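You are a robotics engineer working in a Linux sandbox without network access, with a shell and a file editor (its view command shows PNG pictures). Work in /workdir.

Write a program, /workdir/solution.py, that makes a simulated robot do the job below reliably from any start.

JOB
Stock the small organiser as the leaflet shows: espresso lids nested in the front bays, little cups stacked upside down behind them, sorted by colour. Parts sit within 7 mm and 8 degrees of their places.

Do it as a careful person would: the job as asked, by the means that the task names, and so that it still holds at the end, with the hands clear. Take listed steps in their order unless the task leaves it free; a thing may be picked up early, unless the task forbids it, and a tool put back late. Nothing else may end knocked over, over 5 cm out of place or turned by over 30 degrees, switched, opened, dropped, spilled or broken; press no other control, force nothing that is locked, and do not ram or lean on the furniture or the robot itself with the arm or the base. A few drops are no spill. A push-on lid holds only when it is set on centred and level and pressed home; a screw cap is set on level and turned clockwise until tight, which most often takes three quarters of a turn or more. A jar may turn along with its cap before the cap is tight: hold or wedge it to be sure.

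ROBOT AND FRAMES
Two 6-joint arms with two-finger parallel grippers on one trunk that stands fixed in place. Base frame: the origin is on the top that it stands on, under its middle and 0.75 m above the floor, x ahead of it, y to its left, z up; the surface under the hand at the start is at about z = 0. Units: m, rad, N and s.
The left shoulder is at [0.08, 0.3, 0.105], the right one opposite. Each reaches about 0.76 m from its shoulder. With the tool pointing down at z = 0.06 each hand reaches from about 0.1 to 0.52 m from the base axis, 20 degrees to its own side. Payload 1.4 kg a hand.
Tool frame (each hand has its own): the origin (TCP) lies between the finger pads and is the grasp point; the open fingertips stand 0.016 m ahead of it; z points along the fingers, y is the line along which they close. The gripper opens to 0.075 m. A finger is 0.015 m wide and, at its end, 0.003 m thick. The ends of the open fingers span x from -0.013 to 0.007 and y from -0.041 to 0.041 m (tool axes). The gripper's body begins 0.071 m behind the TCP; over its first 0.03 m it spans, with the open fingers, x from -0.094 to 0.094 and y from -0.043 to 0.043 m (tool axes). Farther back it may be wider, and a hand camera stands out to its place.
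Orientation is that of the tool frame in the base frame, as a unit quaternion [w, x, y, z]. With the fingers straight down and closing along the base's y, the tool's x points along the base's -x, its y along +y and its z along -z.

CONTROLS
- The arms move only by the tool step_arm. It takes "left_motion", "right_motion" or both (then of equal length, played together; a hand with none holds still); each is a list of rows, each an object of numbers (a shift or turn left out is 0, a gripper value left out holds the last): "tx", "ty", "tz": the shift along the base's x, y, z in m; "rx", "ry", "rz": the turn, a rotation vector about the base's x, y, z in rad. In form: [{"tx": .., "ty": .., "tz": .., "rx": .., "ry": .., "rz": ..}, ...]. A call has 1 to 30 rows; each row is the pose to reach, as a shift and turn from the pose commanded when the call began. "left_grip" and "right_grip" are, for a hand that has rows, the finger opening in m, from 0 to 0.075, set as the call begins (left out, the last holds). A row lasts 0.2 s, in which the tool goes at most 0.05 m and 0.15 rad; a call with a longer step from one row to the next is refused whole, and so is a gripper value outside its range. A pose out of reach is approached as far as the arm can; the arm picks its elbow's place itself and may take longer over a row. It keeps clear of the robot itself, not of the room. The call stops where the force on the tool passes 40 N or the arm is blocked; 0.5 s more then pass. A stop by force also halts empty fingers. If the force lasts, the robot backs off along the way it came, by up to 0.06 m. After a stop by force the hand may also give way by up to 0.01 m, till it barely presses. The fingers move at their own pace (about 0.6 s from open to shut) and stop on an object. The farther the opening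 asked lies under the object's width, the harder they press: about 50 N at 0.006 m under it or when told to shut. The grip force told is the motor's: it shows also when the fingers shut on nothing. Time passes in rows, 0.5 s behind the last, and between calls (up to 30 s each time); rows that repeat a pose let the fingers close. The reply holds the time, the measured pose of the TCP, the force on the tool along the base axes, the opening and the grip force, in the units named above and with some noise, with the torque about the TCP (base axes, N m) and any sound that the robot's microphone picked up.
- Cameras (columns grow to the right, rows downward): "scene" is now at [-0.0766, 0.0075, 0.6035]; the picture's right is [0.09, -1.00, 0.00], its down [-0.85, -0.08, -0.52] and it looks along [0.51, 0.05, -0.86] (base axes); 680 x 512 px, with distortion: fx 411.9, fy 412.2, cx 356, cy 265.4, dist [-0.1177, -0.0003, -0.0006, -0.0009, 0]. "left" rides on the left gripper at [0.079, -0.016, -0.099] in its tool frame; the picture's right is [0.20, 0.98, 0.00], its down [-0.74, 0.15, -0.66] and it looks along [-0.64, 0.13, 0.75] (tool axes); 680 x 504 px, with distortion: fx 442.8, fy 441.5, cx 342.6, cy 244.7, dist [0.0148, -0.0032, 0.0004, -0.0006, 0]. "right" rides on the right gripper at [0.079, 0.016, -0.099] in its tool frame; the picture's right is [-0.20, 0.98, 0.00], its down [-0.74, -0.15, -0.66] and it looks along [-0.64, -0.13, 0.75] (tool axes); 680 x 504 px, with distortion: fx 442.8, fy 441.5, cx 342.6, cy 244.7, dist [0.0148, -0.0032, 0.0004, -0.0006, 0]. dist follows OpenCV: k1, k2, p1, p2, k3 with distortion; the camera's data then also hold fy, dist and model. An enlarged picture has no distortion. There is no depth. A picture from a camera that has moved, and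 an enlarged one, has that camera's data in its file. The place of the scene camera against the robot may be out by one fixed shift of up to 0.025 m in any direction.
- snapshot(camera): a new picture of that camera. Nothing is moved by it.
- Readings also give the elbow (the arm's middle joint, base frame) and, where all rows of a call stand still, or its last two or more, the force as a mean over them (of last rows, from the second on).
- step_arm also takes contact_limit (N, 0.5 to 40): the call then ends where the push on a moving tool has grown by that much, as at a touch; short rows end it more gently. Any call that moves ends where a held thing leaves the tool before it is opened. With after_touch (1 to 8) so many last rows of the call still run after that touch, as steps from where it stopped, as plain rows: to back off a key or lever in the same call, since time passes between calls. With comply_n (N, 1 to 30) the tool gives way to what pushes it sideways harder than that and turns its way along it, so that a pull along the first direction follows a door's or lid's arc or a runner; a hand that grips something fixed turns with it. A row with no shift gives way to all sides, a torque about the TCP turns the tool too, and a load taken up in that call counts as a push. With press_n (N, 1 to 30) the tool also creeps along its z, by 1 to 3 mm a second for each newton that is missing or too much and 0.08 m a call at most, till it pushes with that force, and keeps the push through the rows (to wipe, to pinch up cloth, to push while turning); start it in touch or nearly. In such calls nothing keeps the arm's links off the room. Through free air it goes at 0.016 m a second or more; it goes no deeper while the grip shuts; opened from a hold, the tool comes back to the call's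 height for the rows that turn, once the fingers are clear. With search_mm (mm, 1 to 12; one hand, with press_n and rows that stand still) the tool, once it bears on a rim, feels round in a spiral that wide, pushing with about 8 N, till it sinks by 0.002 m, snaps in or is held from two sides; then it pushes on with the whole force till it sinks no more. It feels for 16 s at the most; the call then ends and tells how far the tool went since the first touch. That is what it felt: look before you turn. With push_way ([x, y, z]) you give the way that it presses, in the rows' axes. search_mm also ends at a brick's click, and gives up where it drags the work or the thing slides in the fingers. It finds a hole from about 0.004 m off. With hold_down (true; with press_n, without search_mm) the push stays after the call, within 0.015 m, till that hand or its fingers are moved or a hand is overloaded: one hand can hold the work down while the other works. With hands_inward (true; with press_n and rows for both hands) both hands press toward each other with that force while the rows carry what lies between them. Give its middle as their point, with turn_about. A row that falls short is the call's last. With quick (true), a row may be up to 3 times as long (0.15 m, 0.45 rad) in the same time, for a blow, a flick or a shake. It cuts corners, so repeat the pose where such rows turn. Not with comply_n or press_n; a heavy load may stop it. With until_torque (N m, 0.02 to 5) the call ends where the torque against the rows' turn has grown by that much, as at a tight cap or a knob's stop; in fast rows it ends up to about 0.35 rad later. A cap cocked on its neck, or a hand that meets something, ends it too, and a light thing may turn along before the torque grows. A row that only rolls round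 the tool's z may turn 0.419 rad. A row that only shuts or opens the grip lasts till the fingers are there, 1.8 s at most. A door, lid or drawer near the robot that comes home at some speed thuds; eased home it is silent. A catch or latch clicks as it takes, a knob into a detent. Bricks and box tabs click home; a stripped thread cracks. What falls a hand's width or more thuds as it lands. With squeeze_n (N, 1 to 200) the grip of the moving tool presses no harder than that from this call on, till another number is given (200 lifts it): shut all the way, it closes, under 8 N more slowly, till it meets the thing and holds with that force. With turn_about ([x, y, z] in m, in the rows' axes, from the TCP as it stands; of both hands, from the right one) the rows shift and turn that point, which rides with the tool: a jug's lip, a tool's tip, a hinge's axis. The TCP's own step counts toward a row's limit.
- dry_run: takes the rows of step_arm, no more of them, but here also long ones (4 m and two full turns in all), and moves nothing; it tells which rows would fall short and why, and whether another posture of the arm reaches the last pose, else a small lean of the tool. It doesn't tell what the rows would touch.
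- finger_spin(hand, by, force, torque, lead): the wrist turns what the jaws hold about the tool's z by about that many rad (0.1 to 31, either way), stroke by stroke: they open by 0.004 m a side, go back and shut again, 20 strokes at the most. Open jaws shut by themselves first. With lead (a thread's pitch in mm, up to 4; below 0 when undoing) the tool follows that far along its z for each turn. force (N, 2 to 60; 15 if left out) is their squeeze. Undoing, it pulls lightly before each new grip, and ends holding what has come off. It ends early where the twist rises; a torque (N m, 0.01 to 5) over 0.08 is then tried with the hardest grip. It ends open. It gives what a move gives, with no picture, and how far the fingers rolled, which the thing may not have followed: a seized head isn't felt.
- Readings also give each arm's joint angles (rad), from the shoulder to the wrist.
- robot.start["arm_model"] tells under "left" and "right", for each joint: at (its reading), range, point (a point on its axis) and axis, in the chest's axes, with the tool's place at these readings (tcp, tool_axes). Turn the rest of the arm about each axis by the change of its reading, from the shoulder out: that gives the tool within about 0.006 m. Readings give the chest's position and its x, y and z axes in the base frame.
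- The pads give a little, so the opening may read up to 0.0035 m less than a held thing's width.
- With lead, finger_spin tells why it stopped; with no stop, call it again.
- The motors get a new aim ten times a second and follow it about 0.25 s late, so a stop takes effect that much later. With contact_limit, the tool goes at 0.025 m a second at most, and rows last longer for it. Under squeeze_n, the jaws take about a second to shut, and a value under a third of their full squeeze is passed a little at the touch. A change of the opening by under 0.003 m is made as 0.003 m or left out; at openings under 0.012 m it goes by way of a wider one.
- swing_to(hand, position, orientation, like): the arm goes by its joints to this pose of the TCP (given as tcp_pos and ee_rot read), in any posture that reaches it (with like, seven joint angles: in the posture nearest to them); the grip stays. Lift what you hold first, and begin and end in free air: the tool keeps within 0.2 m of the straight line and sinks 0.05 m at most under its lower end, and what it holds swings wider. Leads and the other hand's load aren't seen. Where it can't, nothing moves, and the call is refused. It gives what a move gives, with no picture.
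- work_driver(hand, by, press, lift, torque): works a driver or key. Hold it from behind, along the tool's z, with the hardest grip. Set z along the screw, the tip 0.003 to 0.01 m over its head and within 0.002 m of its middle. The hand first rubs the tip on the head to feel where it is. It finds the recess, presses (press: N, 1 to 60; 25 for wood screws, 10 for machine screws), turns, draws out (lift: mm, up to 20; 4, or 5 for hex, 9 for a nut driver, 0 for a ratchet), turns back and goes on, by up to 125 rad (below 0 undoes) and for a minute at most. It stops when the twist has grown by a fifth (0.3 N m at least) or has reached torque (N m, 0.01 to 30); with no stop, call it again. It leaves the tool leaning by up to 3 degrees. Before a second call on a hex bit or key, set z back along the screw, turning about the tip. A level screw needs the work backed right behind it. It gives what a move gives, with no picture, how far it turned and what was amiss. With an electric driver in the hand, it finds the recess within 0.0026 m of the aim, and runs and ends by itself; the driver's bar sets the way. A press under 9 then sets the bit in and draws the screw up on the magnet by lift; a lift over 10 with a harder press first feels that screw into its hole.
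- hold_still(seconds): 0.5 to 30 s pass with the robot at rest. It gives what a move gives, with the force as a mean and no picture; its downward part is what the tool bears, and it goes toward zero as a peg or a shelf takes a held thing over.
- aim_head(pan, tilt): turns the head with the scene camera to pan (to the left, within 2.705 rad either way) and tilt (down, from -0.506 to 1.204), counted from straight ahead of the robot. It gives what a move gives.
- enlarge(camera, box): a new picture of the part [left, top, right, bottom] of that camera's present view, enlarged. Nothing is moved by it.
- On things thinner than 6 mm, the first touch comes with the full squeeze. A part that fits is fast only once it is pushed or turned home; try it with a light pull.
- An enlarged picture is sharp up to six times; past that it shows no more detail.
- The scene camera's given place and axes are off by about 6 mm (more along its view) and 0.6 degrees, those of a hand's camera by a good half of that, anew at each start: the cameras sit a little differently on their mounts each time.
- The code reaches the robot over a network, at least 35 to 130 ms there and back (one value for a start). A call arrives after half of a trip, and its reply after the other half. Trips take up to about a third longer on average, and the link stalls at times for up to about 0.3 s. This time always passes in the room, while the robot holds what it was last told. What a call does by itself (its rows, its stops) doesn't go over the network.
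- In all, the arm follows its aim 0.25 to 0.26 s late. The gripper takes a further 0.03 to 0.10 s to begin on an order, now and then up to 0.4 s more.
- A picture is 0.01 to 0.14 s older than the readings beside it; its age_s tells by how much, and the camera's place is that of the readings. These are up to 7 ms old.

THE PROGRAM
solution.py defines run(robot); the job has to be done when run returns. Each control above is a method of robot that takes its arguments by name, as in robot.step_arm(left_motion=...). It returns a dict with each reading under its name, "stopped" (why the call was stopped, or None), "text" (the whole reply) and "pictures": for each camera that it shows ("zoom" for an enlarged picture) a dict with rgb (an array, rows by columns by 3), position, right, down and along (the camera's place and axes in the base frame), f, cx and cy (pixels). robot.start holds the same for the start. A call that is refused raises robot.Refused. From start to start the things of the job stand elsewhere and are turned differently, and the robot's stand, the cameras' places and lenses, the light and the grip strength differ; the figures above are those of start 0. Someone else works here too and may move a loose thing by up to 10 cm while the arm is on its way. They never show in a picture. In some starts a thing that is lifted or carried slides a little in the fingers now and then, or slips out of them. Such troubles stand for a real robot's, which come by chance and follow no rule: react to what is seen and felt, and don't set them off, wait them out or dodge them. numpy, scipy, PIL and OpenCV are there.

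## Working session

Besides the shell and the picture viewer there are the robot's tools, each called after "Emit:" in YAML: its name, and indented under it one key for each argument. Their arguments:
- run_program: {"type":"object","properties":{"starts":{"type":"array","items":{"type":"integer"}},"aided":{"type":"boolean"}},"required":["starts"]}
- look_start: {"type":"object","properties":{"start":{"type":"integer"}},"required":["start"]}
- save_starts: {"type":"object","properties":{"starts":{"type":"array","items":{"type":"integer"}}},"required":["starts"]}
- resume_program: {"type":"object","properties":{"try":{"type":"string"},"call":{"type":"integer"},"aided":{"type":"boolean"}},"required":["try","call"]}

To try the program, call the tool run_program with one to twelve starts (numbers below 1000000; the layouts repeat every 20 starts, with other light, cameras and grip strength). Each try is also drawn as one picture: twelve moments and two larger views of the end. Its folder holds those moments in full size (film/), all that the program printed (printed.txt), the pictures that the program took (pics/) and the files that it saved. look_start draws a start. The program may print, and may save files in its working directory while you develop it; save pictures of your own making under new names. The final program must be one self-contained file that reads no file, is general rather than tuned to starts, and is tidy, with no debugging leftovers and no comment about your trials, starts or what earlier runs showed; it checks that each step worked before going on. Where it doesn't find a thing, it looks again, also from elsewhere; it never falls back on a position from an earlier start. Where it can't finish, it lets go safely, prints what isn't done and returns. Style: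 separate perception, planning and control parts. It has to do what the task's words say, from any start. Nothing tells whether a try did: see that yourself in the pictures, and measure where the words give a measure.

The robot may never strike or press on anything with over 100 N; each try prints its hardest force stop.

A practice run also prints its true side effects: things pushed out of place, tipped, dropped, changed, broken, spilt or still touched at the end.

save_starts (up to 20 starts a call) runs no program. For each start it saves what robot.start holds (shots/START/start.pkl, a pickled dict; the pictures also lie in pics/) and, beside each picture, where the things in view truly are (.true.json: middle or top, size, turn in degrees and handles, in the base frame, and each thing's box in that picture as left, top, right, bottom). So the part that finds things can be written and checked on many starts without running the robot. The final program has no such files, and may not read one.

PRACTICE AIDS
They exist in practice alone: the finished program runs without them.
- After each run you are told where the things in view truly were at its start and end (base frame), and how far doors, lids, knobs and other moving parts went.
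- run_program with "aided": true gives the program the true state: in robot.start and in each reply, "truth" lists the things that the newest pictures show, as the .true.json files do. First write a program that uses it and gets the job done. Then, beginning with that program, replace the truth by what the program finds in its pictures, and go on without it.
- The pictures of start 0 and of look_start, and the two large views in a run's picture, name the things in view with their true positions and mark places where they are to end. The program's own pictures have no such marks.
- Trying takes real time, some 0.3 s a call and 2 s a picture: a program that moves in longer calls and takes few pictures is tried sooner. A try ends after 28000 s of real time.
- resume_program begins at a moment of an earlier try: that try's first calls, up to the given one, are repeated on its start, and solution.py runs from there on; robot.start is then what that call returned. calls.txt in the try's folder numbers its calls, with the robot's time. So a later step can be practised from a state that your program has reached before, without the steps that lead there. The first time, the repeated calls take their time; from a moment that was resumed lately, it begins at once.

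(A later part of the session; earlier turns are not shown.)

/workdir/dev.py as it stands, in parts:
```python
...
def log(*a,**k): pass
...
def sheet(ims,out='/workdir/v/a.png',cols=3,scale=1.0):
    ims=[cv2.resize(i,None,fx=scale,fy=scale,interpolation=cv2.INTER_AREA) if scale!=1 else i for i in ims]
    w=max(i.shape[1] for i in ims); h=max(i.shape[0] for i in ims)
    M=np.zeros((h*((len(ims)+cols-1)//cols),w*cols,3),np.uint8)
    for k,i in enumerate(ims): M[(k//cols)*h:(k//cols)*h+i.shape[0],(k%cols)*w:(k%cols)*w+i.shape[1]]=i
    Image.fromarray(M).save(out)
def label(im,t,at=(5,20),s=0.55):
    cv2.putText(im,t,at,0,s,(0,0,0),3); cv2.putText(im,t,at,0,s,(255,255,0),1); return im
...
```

Emit:
run_program:
  starts: [70,71,72,73,74,75,76,77,78,79]

```text
start 70: the program ran to its end; ended at 952 s after 610 calls; force stops 0; side effects: none; picture: runs/026_start70/film.png
truly, at the start (base frame, m): small organiser middle [0.332, -0.025, 0.033], turned -90.0 degrees; little paper cup middle [0.447, -0.188, 0.031], turned -115.0 degrees; little paper cup middle [0.437, 0.233, 0.031], turned -45.0 degrees; little paper cup middle [0.442, 0.137, 0.031], turned -65.0 degrees; little paper cup middle [0.495, -0.297, 0.031], turned 6.0 degrees; espresso lid middle [0.243, -0.219, 0.008], turned -18.0 degrees; espresso lid middle [0.395, -0.305, 0.008], turned 28.0 degrees; espresso lid middle [0.339, 0.233, 0.008], turned 116.0 degrees; espresso lid middle [0.247, 0.14, 0.008], turned -161.0 degrees; espresso lid middle [0.345, 0.139, 0.008], turned -130.0 degrees; espresso lid middle [0.244, 0.235, 0.008], turned -47.0 degrees; espresso lid middle [0.349, -0.188, 0.008], turned 36.0 degrees; cup lid middle [0.346, 0.337, 0.041], turned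 120.0 degrees; cup lid middle [0.346, 0.337, 0.035], turned 30.0 degrees; cup lid middle [0.265, -0.375, 0.009], turned 10.0 degrees; paper cup middle [0.39, -0.47, 0.065], turned -70.0 degrees
truly, at the end (base frame, m): small organiser middle [0.332, -0.025, 0.033], turned -90.0 degrees; little paper cup middle [0.369, 0.025, 0.059], turned -90.0 degrees; little paper cup middle [0.369, 0.025, 0.071], turned -90.0 degrees; little paper cup middle [0.369, -0.078, 0.071], turned -92.0 degrees; little paper cup middle [0.369, -0.078, 0.059], turned 88.0 degrees; espresso lid middle [0.293, -0.075, 0.014], turned -90.0 degrees; espresso lid middle [0.293, -0.074, 0.024], turned -90.0 degrees; espresso lid middle [0.293, -0.073, 0.029], turned -90.0 degrees; espresso lid middle [0.293, -0.074, 0.019], turned -90.0 degrees; espresso lid middle [0.295, 0.024, 0.014], turned -89.0 degrees; espresso lid middle [0.294, 0.025, 0.024], turned -90.0 degrees; espresso lid middle [0.295, 0.025, 0.019], turned -89.0 degrees; sponge middle [0.035, -0.52, 0.016]; teaspoon middle [0.155, -0.55, 0.007], turned -82.0 degrees; cup lid middle [0.265, -0.5, 0.009], turned -60.0 degrees; cup lid middle [0.265, -0.375, 0.009], turned 10.0 degrees
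Trying again, because the black lid has slid in the fingers.
Trying again, because the white lid has slid in the fingers.

start 71: the program ran to its end; ended at 763 s after 478 calls; force stops 0; side effects: none; picture: runs/026_start71/film.png
truly, at the start (base frame, m): small organiser middle [0.332, 0.025, 0.033], turned -90.0 degrees; little paper cup middle [0.447, -0.138, 0.031], turned -115.0 degrees; little paper cup middle [0.437, 0.283, 0.031], turned -45.0 degrees; little paper cup middle [0.439, 0.181, 0.031], turned -83.0 degrees; little paper cup middle [0.45, -0.237, 0.031], turned 16.0 degrees; espresso lid middle [0.239, -0.187, 0.008], turned -49.0 degrees; espresso lid middle [0.332, -0.23, 0.008], turned 33.0 degrees; espresso lid middle [0.339, 0.283, 0.008], turned 116.0 degrees; espresso lid middle [0.247, 0.19, 0.008], turned -161.0 degrees; espresso lid middle [0.345, 0.189, 0.008], turned -130.0 degrees; espresso lid middle [0.23, 0.286, 0.008], turned -63.0 degrees; espresso lid middle [0.349, -0.138, 0.008], turned 36.0 degrees; cup lid middle [0.346, 0.387, 0.041], turned 120.0 degrees; cup lid middle [0.346, 0.387, 0.035], turned 30.0 degrees; paper cup middle [0.39, -0.42, 0.065], turned -70.0 degrees; paper cup middle [0.526, 0.387, 0.157], turned 157.0 degrees
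truly, at the end (base frame, m): small organiser middle [0.331, 0.025, 0.033], turned -90.0 degrees; little paper cup middle [0.368, 0.074, 0.059], turned -91.0 degrees; little paper cup middle [0.368, 0.073, 0.071], turned -91.0 degrees; little paper cup middle [0.368, -0.025, 0.059], turned -90.0 degrees; little paper cup middle [0.367, -0.025, 0.071], turned 90.0 degrees; espresso lid middle [0.293, -0.023, 0.019], turned -90.0 degrees; espresso lid middle [0.292, -0.025, 0.025], turned -90.0 degrees; espresso lid middle [0.292, -0.024, 0.03], turned -90.0 degrees; espresso lid middle [0.293, -0.023, 0.014], turned -90.0 degrees; espresso lid middle [0.294, 0.074, 0.019], turned -90.0 degrees; espresso lid middle [0.294, 0.073, 0.014], turned -90.0 degrees; espresso lid middle [0.294, 0.074, 0.024], turned -89.0 degrees; teaspoon middle [0.155, -0.5, 0.007], turned -82.0 degrees; sponge middle [0.035, -0.47, 0.016]; cup lid middle [0.265, -0.45, 0.009], turned -60.0 degrees; mug middle [0.235, -0.595, 0.048], turned -110.0 degrees

start 72: the program ran to its end; ended at 936 s after 548 calls; force stops 0; side effects: none; picture: runs/026_start72/film.png
truly, at the start (base frame, m): small organiser middle [0.324, 0.025, 0.033], turned -89.0 degrees; little paper cup middle [0.448, -0.143, 0.031], turned -117.0 degrees; little paper cup middle [0.437, 0.283, 0.031], turned -45.0 degrees; little paper cup middle [0.442, 0.187, 0.031], turned -65.0 degrees; little paper cup middle [0.531, -0.254, 0.031], turned 141.0 degrees; espresso lid middle [0.227, -0.168, 0.008], turned -34.0 degrees; espresso lid middle [0.34, -0.23, 0.008], turned 16.0 degrees; espresso lid middle [0.339, 0.283, 0.008], turned 116.0 degrees; espresso lid middle [0.247, 0.19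, 0.008], turned -161.0 degrees; espresso lid middle [0.345, 0.189, 0.008], turned -130.0 degrees; espresso lid middle [0.223, 0.297, 0.008], turned -60.0 degrees; espresso lid middle [0.34, -0.138, 0.008], turned 36.0 degrees; cup lid middle [0.346, 0.387, 0.041], turned 120.0 degrees; cup lid middle [0.346, 0.387, 0.035], turned 30.0 degrees; paper cup middle [0.39, -0.42, 0.065], turned -70.0 degrees; paper cup middle [0.526, 0.388, 0.157], turned 157.0 degrees
truly, at the end (base frame, m): small organiser middle [0.323, 0.024, 0.033], turned -89.0 degrees; little paper cup middle [0.36, 0.073, 0.059], turned -89.0 degrees; little paper cup middle [0.36, 0.073, 0.071], turned -89.0 degrees; little paper cup middle [0.361, -0.025, 0.059], turned -89.0 degrees; little paper cup middle [0.361, -0.025, 0.071], turned -89.0 degrees; espresso lid middle [0.287, -0.025, 0.024], turned -88.0 degrees; espresso lid middle [0.287, -0.024, 0.014], turned -89.0 degrees; espresso lid middle [0.286, -0.027, 0.03], turned -88.0 degrees; espresso lid middle [0.287, -0.024, 0.019], turned -89.0 degrees; espresso lid middle [0.284, 0.073, 0.019], turned -90.0 degrees; espresso lid middle [0.284, 0.073, 0.024], turned -89.0 degrees; espresso lid middle [0.284, 0.072, 0.014], turned -89.0 degrees; sponge middle [0.035, -0.47, 0.016]; teaspoon middle [0.155, -0.5, 0.007], turned -82.0 degrees; mug middle [0.235, -0.595, 0.048], turned -110.0 degrees; cup lid middle [0.265, -0.45, 0.009], turned -60.0 degrees
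Trying again, because the white lid at (0.355, 0.189) is not there.

start 73: the program ran to its end; ended at 880 s after 510 calls; force stops 0; side effects: none; picture: runs/026_start73/film.png
truly, at the start (base frame, m): small organiser middle [0.332, 0.025, 0.033], turned -90.0 degrees; little paper cup middle [0.447, -0.138, 0.031], turned -115.0 degrees; little paper cup middle [0.548, 0.281, 0.031], turned -40.0 degrees; little paper cup middle [0.442, 0.187, 0.031], turned -65.0 degrees; little paper cup middle [0.432, -0.269, 0.031], turned -4.0 degrees; espresso lid middle [0.225, -0.161, 0.008], turned -37.0 degrees; espresso lid middle [0.332, -0.23, 0.008], turned 33.0 degrees; espresso lid middle [0.339, 0.283, 0.008], turned 116.0 degrees; espresso lid middle [0.247, 0.19, 0.008], turned -161.0 degrees; espresso lid middle [0.345, 0.189, 0.008], turned -130.0 degrees; espresso lid middle [0.225, 0.291, 0.008], turned -60.0 degrees; espresso lid middle [0.349, -0.138, 0.008], turned 36.0 degrees; cup lid middle [0.346, 0.387, 0.041], turned 120.0 degrees; cup lid middle [0.346, 0.387, 0.035], turned 30.0 degrees; paper cup middle [0.39, -0.42, 0.065], turned -70.0 degrees; paper cup middle [0.526, 0.388, 0.157], turned 157.0 degrees
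truly, at the end (base frame, m): small organiser middle [0.331, 0.025, 0.033], turned -90.0 degrees; little paper cup middle [0.368, 0.075, 0.059], turned -91.0 degrees; little paper cup middle [0.368, 0.075, 0.071], turned -91.0 degrees; little paper cup middle [0.369, -0.025, 0.071], turned -91.0 degrees; little paper cup middle [0.369, -0.025, 0.059], turned 89.0 degrees; espresso lid middle [0.294, -0.024, 0.024], turned -90.0 degrees; espresso lid middle [0.294, -0.024, 0.019], turned -90.0 degrees; espresso lid middle [0.293, -0.024, 0.029], turned -90.0 degrees; espresso lid middle [0.294, -0.024, 0.014], turned -90.0 degrees; espresso lid middle [0.293, 0.076, 0.019], turned -91.0 degrees; espresso lid middle [0.294, 0.075, 0.014], turned -90.0 degrees; espresso lid middle [0.293, 0.075, 0.024], turned -90.0 degrees; teaspoon middle [0.155, -0.5, 0.007], turned -82.0 degrees; sponge middle [0.035, -0.47, 0.016]; mug middle [0.235, -0.595, 0.048], turned -110.0 degrees; cup lid middle [0.265, -0.45, 0.009], turned -60.0 degrees
Trying again, because the black lid at (0.228, -0.140) is not there.

start 74: the program ran to its end; ended at 819 s after 514 calls; force stops 0; side effects: none; picture: runs/026_start74/film.png
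truly, at the start (base frame, m): small organiser middle [0.332, 0.025, 0.033], turned -90.0 degrees; little paper cup middle [0.447, -0.138, 0.031], turned -115.0 degrees; little paper cup middle [0.437, 0.283, 0.031], turned -45.0 degrees; little paper cup middle [0.466, 0.186, 0.031], turned -70.0 degrees; little paper cup middle [0.439, -0.261, 0.031], turned 14.0 degrees; espresso lid middle [0.233, -0.151, 0.008], turned -40.0 degrees; espresso lid middle [0.332, -0.23, 0.008], turned 33.0 degrees; espresso lid middle [0.339, 0.283, 0.008], turned 116.0 degrees; espresso lid middle [0.25, 0.191, 0.008], turned -171.0 degrees; espresso lid middle [0.345, 0.189, 0.008], turned -130.0 degrees; espresso lid middle [0.222, 0.288, 0.008], turned -67.0 degrees; espresso lid middle [0.349, -0.138, 0.008], turned 36.0 degrees; cup lid middle [0.346, 0.387, 0.041], turned 120.0 degrees; cup lid middle [0.346, 0.387, 0.035], turned 30.0 degrees; paper cup middle [0.39, -0.42, 0.065], turned -70.0 degrees; paper cup middle [0.526, 0.388, 0.157], turned 157.0 degrees
truly, at the end (base frame, m): small organiser middle [0.332, 0.025, 0.033], turned -90.0 degrees; little paper cup middle [0.369, 0.075, 0.059], turned -91.0 degrees; little paper cup middle [0.369, 0.074, 0.071], turned -91.0 degrees; little paper cup middle [0.37, -0.023, 0.071], turned -91.0 degrees; little paper cup middle [0.37, -0.023, 0.059], turned 89.0 degrees; espresso lid middle [0.293, -0.025, 0.014], turned -90.0 degrees; espresso lid middle [0.293, -0.024, 0.024], turned -90.0 degrees; espresso lid middle [0.293, -0.023, 0.029], turned -90.0 degrees; espresso lid middle [0.293, -0.024, 0.019], turned -90.0 degrees; espresso lid middle [0.294, 0.073, 0.014], turned -90.0 degrees; espresso lid middle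 [0.293, 0.073, 0.024], turned -89.0 degrees; espresso lid middle [0.293, 0.073, 0.019], turned -90.0 degrees; sponge middle [0.035, -0.47, 0.016]; teaspoon middle [0.155, -0.5, 0.007], turned -82.0 degrees; mug middle [0.235, -0.595, 0.048], turned -110.0 degrees; cup lid middle [0.265, -0.45, 0.009], turned -60.0 degrees
Trying again, because the left arm stopped: stopped in row 3 (left hand): the held thing left the tool; the commanded pose is now the measured one.
Drawing back again, because the white lid is not in the hand.

start 75: the program ran to its end; ended at 746 s after 459 calls; force stops 0; side effects: none; picture: runs/026_start75/film.png
truly, at the start (base frame, m): small organiser middle [0.332, 0.025, 0.033], turned -90.0 degrees; little paper cup middle [0.447, -0.138, 0.031], turned -115.0 degrees; little paper cup middle [0.437, 0.283, 0.031], turned -45.0 degrees; little paper cup middle [0.454, 0.18, 0.031], turned -73.0 degrees; little paper cup middle [0.491, -0.258, 0.031], turned 24.0 degrees; espresso lid middle [0.232, -0.184, 0.008], turned -39.0 degrees; espresso lid middle [0.368, -0.26, 0.008], turned 37.0 degrees; espresso lid middle [0.339, 0.283, 0.008], turned 116.0 degrees; espresso lid middle [0.247, 0.19, 0.008], turned -161.0 degrees; espresso lid middle [0.345, 0.189, 0.008], turned -130.0 degrees; espresso lid middle [0.244, 0.285, 0.008], turned -47.0 degrees; espresso lid middle [0.349, -0.138, 0.008], turned 36.0 degrees; cup lid middle [0.346, 0.387, 0.041], turned 120.0 degrees; cup lid middle [0.346, 0.387, 0.035], turned 30.0 degrees; paper cup middle [0.39, -0.42, 0.065], turned -70.0 degrees; paper cup middle [0.526, 0.388, 0.157], turned 157.0 degrees
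truly, at the end (base frame, m): small organiser middle [0.332, 0.025, 0.033], turned -90.0 degrees; little paper cup middle [0.369, 0.074, 0.059], turned -90.0 degrees; little paper cup middle [0.369, 0.074, 0.071], turned -90.0 degrees; little paper cup middle [0.369, -0.024, 0.071], turned -90.0 degrees; little paper cup middle [0.369, -0.024, 0.059], turned 90.0 degrees; espresso lid middle [0.293, -0.025, 0.024], turned -90.0 degrees; espresso lid middle [0.293, -0.025, 0.019], turned -90.0 degrees; espresso lid middle [0.292, -0.025, 0.029], turned -91.0 degrees; espresso lid middle [0.293, -0.024, 0.014], turned -90.0 degrees; espresso lid middle [0.293, 0.074, 0.019], turned -89.0 degrees; espresso lid middle [0.293, 0.075, 0.014], turned -90.0 degrees; espresso lid middle [0.293, 0.074, 0.024], turned -89.0 degrees; teaspoon middle [0.155, -0.5, 0.007], turned -82.0 degrees; sponge middle [0.035, -0.47, 0.016]; mug middle [0.235, -0.595, 0.048], turned -110.0 degrees; cup lid middle [0.265, -0.45, 0.009], turned -60.0 degrees
Trying again, because the white cup at (0.130, -0.016) is not there.

start 76: the program ran to its end; ended at 834 s after 508 calls; force stops 0; side effects: none; picture: runs/026_start76/film.png
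truly, at the start (base frame, m): small organiser middle [0.332, 0.025, 0.033], turned -90.0 degrees; little paper cup middle [0.447, -0.138, 0.031], turned -115.0 degrees; little paper cup middle [0.437, 0.283, 0.031], turned -45.0 degrees; little paper cup middle [0.45, 0.184, 0.031], turned -65.0 degrees; little paper cup middle [0.444, -0.244, 0.031], turned 3.0 degrees; espresso lid middle [0.241, -0.152, 0.008], turned -49.0 degrees; espresso lid middle [0.332, -0.23, 0.008], turned 33.0 degrees; espresso lid middle [0.339, 0.283, 0.008], turned 116.0 degrees; espresso lid middle [0.235, 0.187, 0.008], turned -158.0 degrees; espresso lid middle [0.345, 0.189, 0.008], turned -130.0 degrees; espresso lid middle [0.222, 0.3, 0.008], turned -53.0 degrees; espresso lid middle [0.349, -0.138, 0.008], turned 36.0 degrees; cup lid middle [0.346, 0.387, 0.041], turned 120.0 degrees; cup lid middle [0.346, 0.387, 0.035], turned 30.0 degrees; paper cup middle [0.39, -0.42, 0.065], turned -70.0 degrees; paper cup middle [0.526, 0.388, 0.157], turned 157.0 degrees
truly, at the end (base frame, m): small organiser middle [0.332, 0.024, 0.033], turned -90.0 degrees; little paper cup middle [0.369, 0.073, 0.059], turned -91.0 degrees; little paper cup middle [0.369, 0.073, 0.071], turned -91.0 degrees; little paper cup middle [0.369, -0.024, 0.071], turned -91.0 degrees; little paper cup middle [0.369, -0.024, 0.059], turned 89.0 degrees; espresso lid middle [0.294, -0.025, 0.024], turned -90.0 degrees; espresso lid middle [0.294, -0.024, 0.019], turned -90.0 degrees; espresso lid middle [0.294, -0.025, 0.029], turned -90.0 degrees; espresso lid middle [0.294, -0.024, 0.014], turned -90.0 degrees; espresso lid middle [0.292, 0.073, 0.014], turned -90.0 degrees; espresso lid middle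 [0.291, 0.075, 0.024], turned -89.0 degrees; espresso lid middle [0.291, 0.074, 0.019], turned -90.0 degrees; teaspoon middle [0.155, -0.5, 0.007], turned -82.0 degrees; sponge middle [0.035, -0.47, 0.016]; mug middle [0.235, -0.595, 0.048], turned -110.0 degrees; cup lid middle [0.265, -0.45, 0.009], turned -60.0 degrees

start 77: the program ran to its end; ended at 769 s after 489 calls; force stops 0; side effects: none; picture: runs/026_start77/film.png
truly, at the start (base frame, m): small organiser middle [0.323, 0.026, 0.033], turned -90.0 degrees; little paper cup middle [0.45, -0.132, 0.031], turned -100.0 degrees; little paper cup middle [0.437, 0.283, 0.031], turned -45.0 degrees; little paper cup middle [0.46, 0.169, 0.031], turned -66.0 degrees; little paper cup middle [0.48, -0.255, 0.031], turned 42.0 degrees; espresso lid middle [0.237, -0.157, 0.008], turned -48.0 degrees; espresso lid middle [0.332, -0.23, 0.008], turned 33.0 degrees; espresso lid middle [0.339, 0.283, 0.008], turned 116.0 degrees; espresso lid middle [0.247, 0.19, 0.008], turned -161.0 degrees; espresso lid middle [0.35, 0.189, 0.008], turned -131.0 degrees; espresso lid middle [0.244, 0.285, 0.008], turned -47.0 degrees; espresso lid middle [0.349, -0.138, 0.008], turned 36.0 degrees; cup lid middle [0.346, 0.387, 0.041], turned 120.0 degrees; cup lid middle [0.346, 0.387, 0.035], turned 30.0 degrees; paper cup middle [0.39, -0.42, 0.065], turned -70.0 degrees; paper cup middle [0.526, 0.388, 0.157], turned 157.0 degrees
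truly, at the end (base frame, m): small organiser middle [0.322, 0.025, 0.033], turned -90.0 degrees; little paper cup middle [0.361, 0.076, 0.059], turned -90.0 degrees; little paper cup middle [0.361, 0.076, 0.071], turned -90.0 degrees; little paper cup middle [0.36, -0.024, 0.071], turned -91.0 degrees; little paper cup middle [0.36, -0.024, 0.059], turned 89.0 degrees; espresso lid middle [0.283, -0.023, 0.019], turned -90.0 degrees; espresso lid middle [0.282, -0.023, 0.024], turned -90.0 degrees; espresso lid middle [0.282, -0.024, 0.029], turned -90.0 degrees; espresso lid middle [0.283, -0.023, 0.014], turned -91.0 degrees; espresso lid middle [0.285, 0.075, 0.019], turned -90.0 degrees; espresso lid middle [0.285, 0.075, 0.014], turned -90.0 degrees; espresso lid middle [0.285, 0.075, 0.024], turned -89.0 degrees; sponge middle [0.035, -0.47, 0.016]; teaspoon middle [0.155, -0.5, 0.007], turned -82.0 degrees; mug middle [0.235, -0.595, 0.048], turned -110.0 degrees; cup lid middle [0.265, -0.45, 0.009], turned -60.0 degrees

start 78: the program ran to its end; ended at 673 s after 444 calls; force stops 0; side effects: none; picture: runs/026_start78/film.png
truly, at the start (base frame, m): small organiser middle [0.332, 0.025, 0.033], turned -90.0 degrees; little paper cup middle [0.447, -0.138, 0.031], turned -115.0 degrees; little paper cup middle [0.437, 0.283, 0.031], turned -45.0 degrees; little paper cup middle [0.448, 0.187, 0.031], turned -65.0 degrees; little paper cup middle [0.483, -0.264, 0.031], turned -8.0 degrees; espresso lid middle [0.224, -0.145, 0.008], turned -60.0 degrees; espresso lid middle [0.356, -0.259, 0.008], turned 2.0 degrees; espresso lid middle [0.339, 0.283, 0.008], turned 116.0 degrees; espresso lid middle [0.247, 0.186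, 0.008], turned -161.0 degrees; espresso lid middle [0.345, 0.189, 0.008], turned -130.0 degrees; espresso lid middle [0.225, 0.298, 0.008], turned -43.0 degrees; espresso lid middle [0.346, -0.16, 0.008], turned 33.0 degrees; cup lid middle [0.346, 0.387, 0.041], turned 120.0 degrees; cup lid middle [0.346, 0.387, 0.035], turned 30.0 degrees; paper cup middle [0.39, -0.42, 0.065], turned -70.0 degrees; paper cup middle [0.526, 0.388, 0.157], turned 157.0 degrees
truly, at the end (base frame, m): small organiser middle [0.422, 0.032, 0.033], turned -85.0 degrees; little paper cup middle [0.456, 0.084, 0.059], turned -86.0 degrees; little paper cup middle [0.455, 0.084, 0.071], turned -86.0 degrees; little paper cup middle [0.464, -0.014, 0.071], turned -84.0 degrees; little paper cup middle [0.464, -0.014, 0.059], turned 96.0 degrees; espresso lid middle [0.386, -0.02, 0.024], turned -85.0 degrees; espresso lid middle [0.386, -0.02, 0.019], turned -83.0 degrees; espresso lid middle [0.386, -0.02, 0.029], turned -84.0 degrees; espresso lid middle [0.386, -0.02, 0.014], turned -83.0 degrees; espresso lid middle [0.38, 0.078, 0.014], turned -86.0 degrees; espresso lid middle [0.38, 0.078, 0.019], turned -86.0 degrees; espresso lid middle [0.38, 0.078, 0.024], turned -86.0 degrees; teaspoon middle [0.155, -0.5, 0.007], turned -82.0 degrees; sponge middle [0.035, -0.47, 0.016]; mug middle [0.235, -0.595, 0.048], turned -110.0 degrees; cup lid middle [0.265, -0.45, 0.009], turned -60.0 degrees
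Trying again, because the organiser is not where it was.

start 79: the program ran to its end; ended at 841 s after 534 calls; force stops 0; side effects: none; picture: runs/026_start79/film.png
truly, at the start (base frame, m): small organiser middle [0.332, 0.025, 0.033], turned -90.0 degrees; little paper cup middle [0.447, -0.138, 0.031], turned -115.0 degrees; little paper cup middle [0.437, 0.283, 0.031], turned -45.0 degrees; little paper cup middle [0.442, 0.187, 0.031], turned -65.0 degrees; little paper cup middle [0.476, -0.254, 0.031], turned 27.0 degrees; espresso lid middle [0.223, -0.156, 0.008], turned -55.0 degrees; espresso lid middle [0.32, -0.228, 0.008], turned 1.0 degrees; espresso lid middle [0.339, 0.283, 0.008], turned 116.0 degrees; espresso lid middle [0.246, 0.189, 0.008], turned -160.0 degrees; espresso lid middle [0.345, 0.189, 0.008], turned -130.0 degrees; espresso lid middle [0.244, 0.285, 0.008], turned -47.0 degrees; espresso lid middle [0.349, -0.138, 0.008], turned 36.0 degrees; cup lid middle [0.346, 0.387, 0.041], turned 120.0 degrees; cup lid middle [0.346, 0.387, 0.035], turned 30.0 degrees; paper cup middle [0.39, -0.42, 0.065], turned -70.0 degrees; paper cup middle [0.526, 0.388, 0.157], turned 157.0 degrees
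truly, at the end (base frame, m): small organiser middle [0.332, 0.025, 0.033], turned -90.0 degrees; little paper cup middle [0.369, 0.074, 0.059], turned -91.0 degrees; little paper cup middle [0.369, 0.074, 0.071], turned -91.0 degrees; little paper cup middle [0.37, -0.024, 0.071], turned -91.0 degrees; little paper cup middle [0.37, -0.024, 0.059], turned 89.0 degrees; espresso lid middle [0.294, -0.025, 0.014], turned -90.0 degrees; espresso lid middle [0.294, -0.025, 0.024], turned -90.0 degrees; espresso lid middle [0.294, -0.025, 0.029], turned -90.0 degrees; espresso lid middle [0.294, -0.025, 0.019], turned -90.0 degrees; espresso lid middle [0.292, 0.073, 0.014], turned -91.0 degrees; espresso lid middle [0.292, 0.072, 0.024], turned -89.0 degrees; espresso lid middle [0.292, 0.073, 0.019], turned -89.0 degrees; teaspoon middle [0.155, -0.5, 0.007], turned -82.0 degrees; sponge middle [0.035, -0.47, 0.016]; mug middle [0.235, -0.595, 0.048], turned -110.0 degrees; cup lid middle [0.265, -0.45, 0.009], turned -60.0 degrees
```

```bash
cd /workdir; ls runs/026_start74 runs/026_start74/film; for s in 70 72 73 74 75 78; do echo == $s; grep -n '!!\|held?\|fallen\|sight\|drag\|UP' runs/026_start$s/dev.txt | cut -c1-200; done; grep -h judge runs/026*/dev.txt | grep -o '[0-9.]*)' | tr -d ')' | sort -n | awk '{a[NR]=$1} END{print NR,a[1],a[int(NR/2)],a[int(NR*0.9)],a[NR-2],a[NR-1],a[NR]}'
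cat > ends.py <<'E'
from dev import *
ims=[]
for d in sorted(glob.glob('runs/%s_*'%sys.argv[1])):
    f=sorted(glob.glob(d+'/pics/*zoom*.png'))
    if f: im=np.array(Image.open(f[-1]).convert('RGB'))
    else:
        rec=pickle.load(open(d+'/log.pkl','rb')); im=[r for n,a,r in rec if n=='enlarge'][-1]['pictures']['zoom']['rgb']
    ims.append(label(np.ascontiguousarray((255*(np.asarray(im)/255)**0.7).astype(np.uint8)),d[9:],(5,30),1.0))
sheet(ims,cols=4,scale=0.55)
E
python ends.py 026
```

```text
runs/026_start74:
calls.txt
dev.txt
film
film.png
log.pkl
pics
printed.txt
solution.py

runs/026_start74/film:
00_0s.png
01_40s.png
02_84s.png
03_138s.png
04_225s.png
05_318s.png
06_413s.png
07_496s.png
08_577s.png
09_658s.png
10_739s.png
11_819s.png
== 70
189:236 t359 !! Trying again, because the black lid has slid in the fingers.
339:395 t612 held? s0.51 v0.85 [ 2.2  2.   2.  -0.4  2.5  0. ] gap 64.6/15.3 Fz -1.0 mark None
463:518 t805 !! Trying again, because the white lid has slid in the fingers.
== 72
56:87 t142 fallen s0.73 v1.00 {'merit': np.float32(0.58), 'shape': 'lid', 'at': array([369.8, 304. ,  35.5]), 'tilt': 119, 'low': 8}
57:87 t142 fallen s0.64 v1.00 {'merit': 0.58, 'shape': 'lid', 'at': array([422.5, 307.3,  30. ]), 'tilt': 119, 'low': 3}
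58:87 t142 fallen s0.31 v1.00 {'merit': 0.31, 'shape': 'lid', 'at': array([150.4, -34.7,   8. ]), 'tilt': 179, 'low': 0}
59:87 t142 fallen s0.47 v1.00 {'merit': np.float32(0.25), 'shape': 'cup', 'at': array([ 61.6, 305.2,  25.3]), 'tilt': 99, 'low': -2}
60:87 t142 fallen s0.29 v1.00 {'merit': np.float32(0.12), 'shape': 'cup', 'at': array([ 88.6, 310.6,  28.1]), 'tilt': 98, 'low': 1}
331:390 t665 !! Trying again, because the white lid at (0.355, 0.189) is not there.
333:396 t672 fallen s0.61 v1.00 {'merit': 0.61, 'shape': 'lid', 'at': array([283.4, 186.3,   9.5]), 'tilt': 1, 'low': 2}
334:396 t672 fallen s0.45 v1.00 {'merit': 0.45, 'shape': 'cup', 'at': array([338.8, 162.2,  25.7]), 'tilt': 99, 'low': -2}
== 73
8:29 t49 fallen s0.58 v1.00 {'merit': np.float32(0.31), 'shape': 'lid', 'at': array([292.3, 136. ,  56.9]), 'tilt': 77, 'low': 24}
9:29 t49 fallen s0.33 v1.00 {'merit': np.float32(0.17), 'shape': 'cup', 'at': array([106.1, 388.8,  26.5]), 'tilt': 95, 'low': -2}
16:56 t98 fallen s0.49 v1.00 {'merit': np.float32(0.29), 'shape': 'cup', 'at': array([  54. , -285.2,   24.4]), 'tilt': 99, 'low': -3}
17:56 t98 fallen s0.31 v1.00 {'merit': np.float32(0.15), 'shape': 'cup', 'at': array([  80.7, -290.5,   27.2]), 'tilt': 98, 'low': 0}
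18:56 t98 fallen s0.35 v1.00 {'merit': np.float32(0.14), 'shape': 'cup', 'at': array([ 109.9, -396.3,   25.8]), 'tilt': 96, 'low': -2}
19:56 t98 fallen s0.29 v1.00 {'merit': np.float32(0.05), 'shape': 'cup', 'at': array([ 322.1, -404.4,   26.2]), 'tilt': 98, 'low': -1}
20:56 t98 fallen s0.30 v1.00 {'merit': np.float32(0.03), 'shape': 'cup', 'at': array([ 274.7, -332.4,   25.2]), 'tilt': 99, 'low': -2}
21:56 t98 fallen s0.21 v1.00 {'merit': np.float32(0.02), 'shape': 'lid', 'at': array([ 190.1, -419.6,    7. ]), 'tilt': 0, 'low': -1}
64:132 t198 fallen s0.78 v1.00 {'merit': 0.78, 'shape': 'cup', 'at': array([152.3,   6. ,  28.8]), 'tilt': 2, 'low': -3}
65:132 t198 fallen s0.79 v1.00 {'merit': np.float32(0.73), 'shape': 'lid', 'at': array([539.4,  39.7,  28. ]), 'tilt': 46, 'low': -1}
66:132 t198 fallen s0.69 v1.00 {'merit': np.float32(0.57), 'shape': 'lid', 'at': array([602.3, -87.2, 100.6]), 'tilt': 144, 'low': 79}
67:132 t198 fallen s0.67 v1.00 {'merit': np.float32(0.53), 'shape': 'lid', 'at': array([464.7, 324. ,  32.3]), 'tilt': 121, 'low': 5}
68:132 t198 fallen s0.65 v1.00 {'merit': np.float32(0.53), 'shape': 'lid', 'at': array([537.2,  53.3,  80.2]), 'tilt': 43, 'low': 53}
69:132 t198 fallen s0.64 v1.00 {'merit': np.float32(0.39), 'shape': 'lid', 'at': array([533.7, 193.7,  84.7]), 'tilt': 98, 'low': 53}
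225:300 t556 !! Trying again, because the black lid at (0.228, -0.140) is not there.
227:306 t562 fallen s0.95 v1.00 {'merit': 0.95, 'shape': 'lid', 'at': array([198.1, -69. ,   6.8]), 'tilt': 1, 'low': -1}
228:306 t562 fallen s0.14 v1.00 {'merit': np.float32(0.12), 'shape': 'cup', 'at': array([ 190.6, -125.8,   26.9]), 'tilt': 98, 'low': 0}
== 74
8:21 t34 fallen s0.45 v1.00 {'merit': np.float32(0.27), 'shape': 'cup', 'at': array([ 71.1, 332.3,  25.5]), 'tilt': 100, 'low': -2}
9:21 t34 fallen s0.32 v1.00 {'merit': np.float32(0.11), 'shape': 'cup', 'at': array([146.9, 412.7,  25.3]), 'tilt': 98, 'low': -1}
59:94 t138 fallen s0.78 v1.00 {'merit': 0.78, 'shape': 'cup', 'at': array([169.4, -14.3,  29.1]), 'tilt': 1, 'low': -2}
60:94 t138 fallen s0.61 v1.00 {'merit': 0.55, 'shape': 'lid', 'at': array([467.6, 329. ,  31.7]), 'tilt': 61, 'low': 0}
61:94 t138 fallen s0.66 v1.00 {'merit': np.float32(0.49), 'shape': 'lid', 'at': array([381.1, 310.9,  33.3]), 'tilt': 119, 'low': 6}
62:94 t138 fallen s0.47 v1.00 {'merit': np.float32(0.26), 'shape': 'cup', 'at': array([ 70.9, 314.3,  23.9]), 'tilt': 100, 'low': -4}
63:94 t138 fallen s0.26 v1.00 {'merit': np.float32(0.06), 'shape': 'cup', 'at': array([ 87.3, 304.6,  27.3]), 'tilt': 98, 'low': 1}
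423:478 t769 !! Trying again, because the left arm stopped: stopped in row 3 (left hand): the held thing left the tool; the commanded pose is now the measured one.
424:480 t770 held? s0.22 v0.90 [-3.4  7.9 -1.1 -3.6 -3.2  0.1] gap 61.9/0.0 Fz -1.3 mark None
425:480 t770 !! Drawing back again, because the white lid is not in the hand.
427:486 t777 fallen s0.54 v1.00 {'merit': np.float32(0.53), 'shape': 'lid', 'at': array([171.5, -14.9,   6.2]), 'tilt': 1, 'low': -2}
428:486 t777 fallen s0.20 v1.00 {'merit': np.float32(0.17), 'shape': 'cup', 'at': array([235.2, 271.5,  26.7]), 'tilt': 98, 'low': 0}
== 75
56:84 t133 fallen s0.73 v1.00 {'merit': 0.67, 'shape': 'lid', 'at': array([361.8, 292.3,  34.4]), 'tilt': 118, 'low': 7}
57:84 t133 fallen s0.67 v1.00 {'merit': 0.61, 'shape': 'lid', 'at': array([403.9, 292.4,  33.6]), 'tilt': 118, 'low': 6}
58:84 t133 fallen s0.39 v1.00 {'merit': 0.39, 'shape': 'lid', 'at': array([128.7, -15.3,   6.7]), 'tilt': 179, 'low': -1}
64:88 t169 !! Trying again, because the white cup at (0.130, -0.016) is not there.
66:94 t176 fallen s0.58 v1.00 {'merit': 0.58, 'shape': 'cup', 'at': array([ 95.8, -75.6,  31.5]), 'tilt': 1, 'low': 0}
67:94 t176 fallen s0.31 v1.00 {'merit': 0.31, 'shape': 'cup', 'at': array([ 63.6, -15. ,  26.5]), 'tilt': 98, 'low': 0}
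275:320 t531 held? s0.53 v0.85 [ 1.2  2.4  1.7  0.   1.8 -0. ] gap 64.4/19.3 Fz -1.3 mark None
== 78
7:16 t34 !! Trying again, because the organiser is not where it was.
110 0.03 0.2 0.38 0.54 0.55 0.62
```

View /workdir/v/a.png

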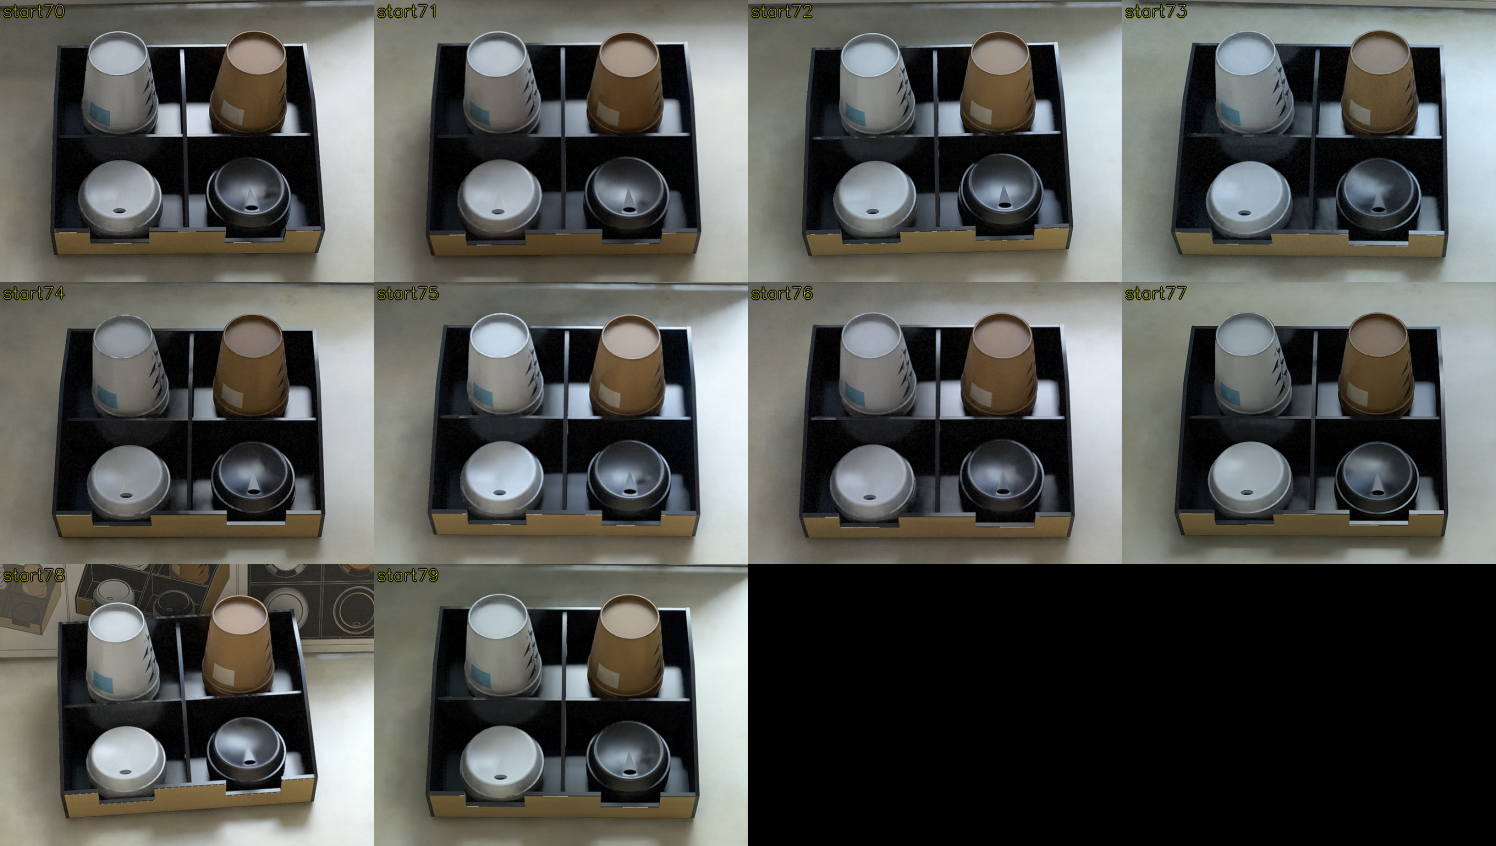

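```bash
cd /workdir; ls; wc -l src/*; cat build.sh
```

```text
__pycache__
build.sh
dev.py
dump.py
dumpfallen.py
dumpprint.py
e.py
e1.py
ed.py
ends.py
explib.py
fallen.all
fallen_022_start49.pkl
fallen_024_start42.pkl
fallen_024_start44.pkl
fingerposes.pkl
geo1.py
geo2.py
geo3.py
geo4.py
insp.pkl
kin.py
mkexp.py
mkresume.py
mont.py
pics
pv.py
rec.py
restore.py
runs
shots
sight022.pkl
solution.py
src
start0
state.py
t1.py
t10.py
t11.py
t12.py
t13.py
t14.py
t15.py
t16.py
t17.py
t18.py
t19.py
t2.py
t20.py
t21.py
t22.py
t23.py
t24.py
t25.py
t26.py
t27.py
t28.py
t29.py
t3.py
t30.py
t31.py
t32.py
t33.py
t34.py
t35.py
t36.py
t37.py
t38.py
t39.py
t4.py
t40.py
t41.py
t42.py
t43.py
t44.py
t45.py
t46.py
t47.py
t48.py
t49.py
t5.py
t50.py
t51.py
t52.py
t53.py
t54.py
t55.py
t56.py
t57.py
t58.py
t59.py
t6.py
t60.py
t61.py
t62.py
t63.py
t64.py
t7.py
t8.py
t9.py
v
    91 src/a_base.py
   267 src/b_shapes.py
   190 src/c_edges.py
   113 src/d_parts.py
   445 src/e_survey.py
   141 src/f_arm_model.py
   362 src/g_planner.py
   195 src/h_control.py
   306 src/i_job.py
  2110 total
#!/bin/bash
# dev build (default) or final build
cd /workdir
if [ "$1" = final ]; then cat src/*.py | grep -v '#DEV$' | sed -e :a -e '/^\n*$/{$d;N;ba' -e '}' > solution.py; else cat src/*.py rec.py $2 > solution.py; fi
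python -m py_compile solution.py && wc -l solution.py
```

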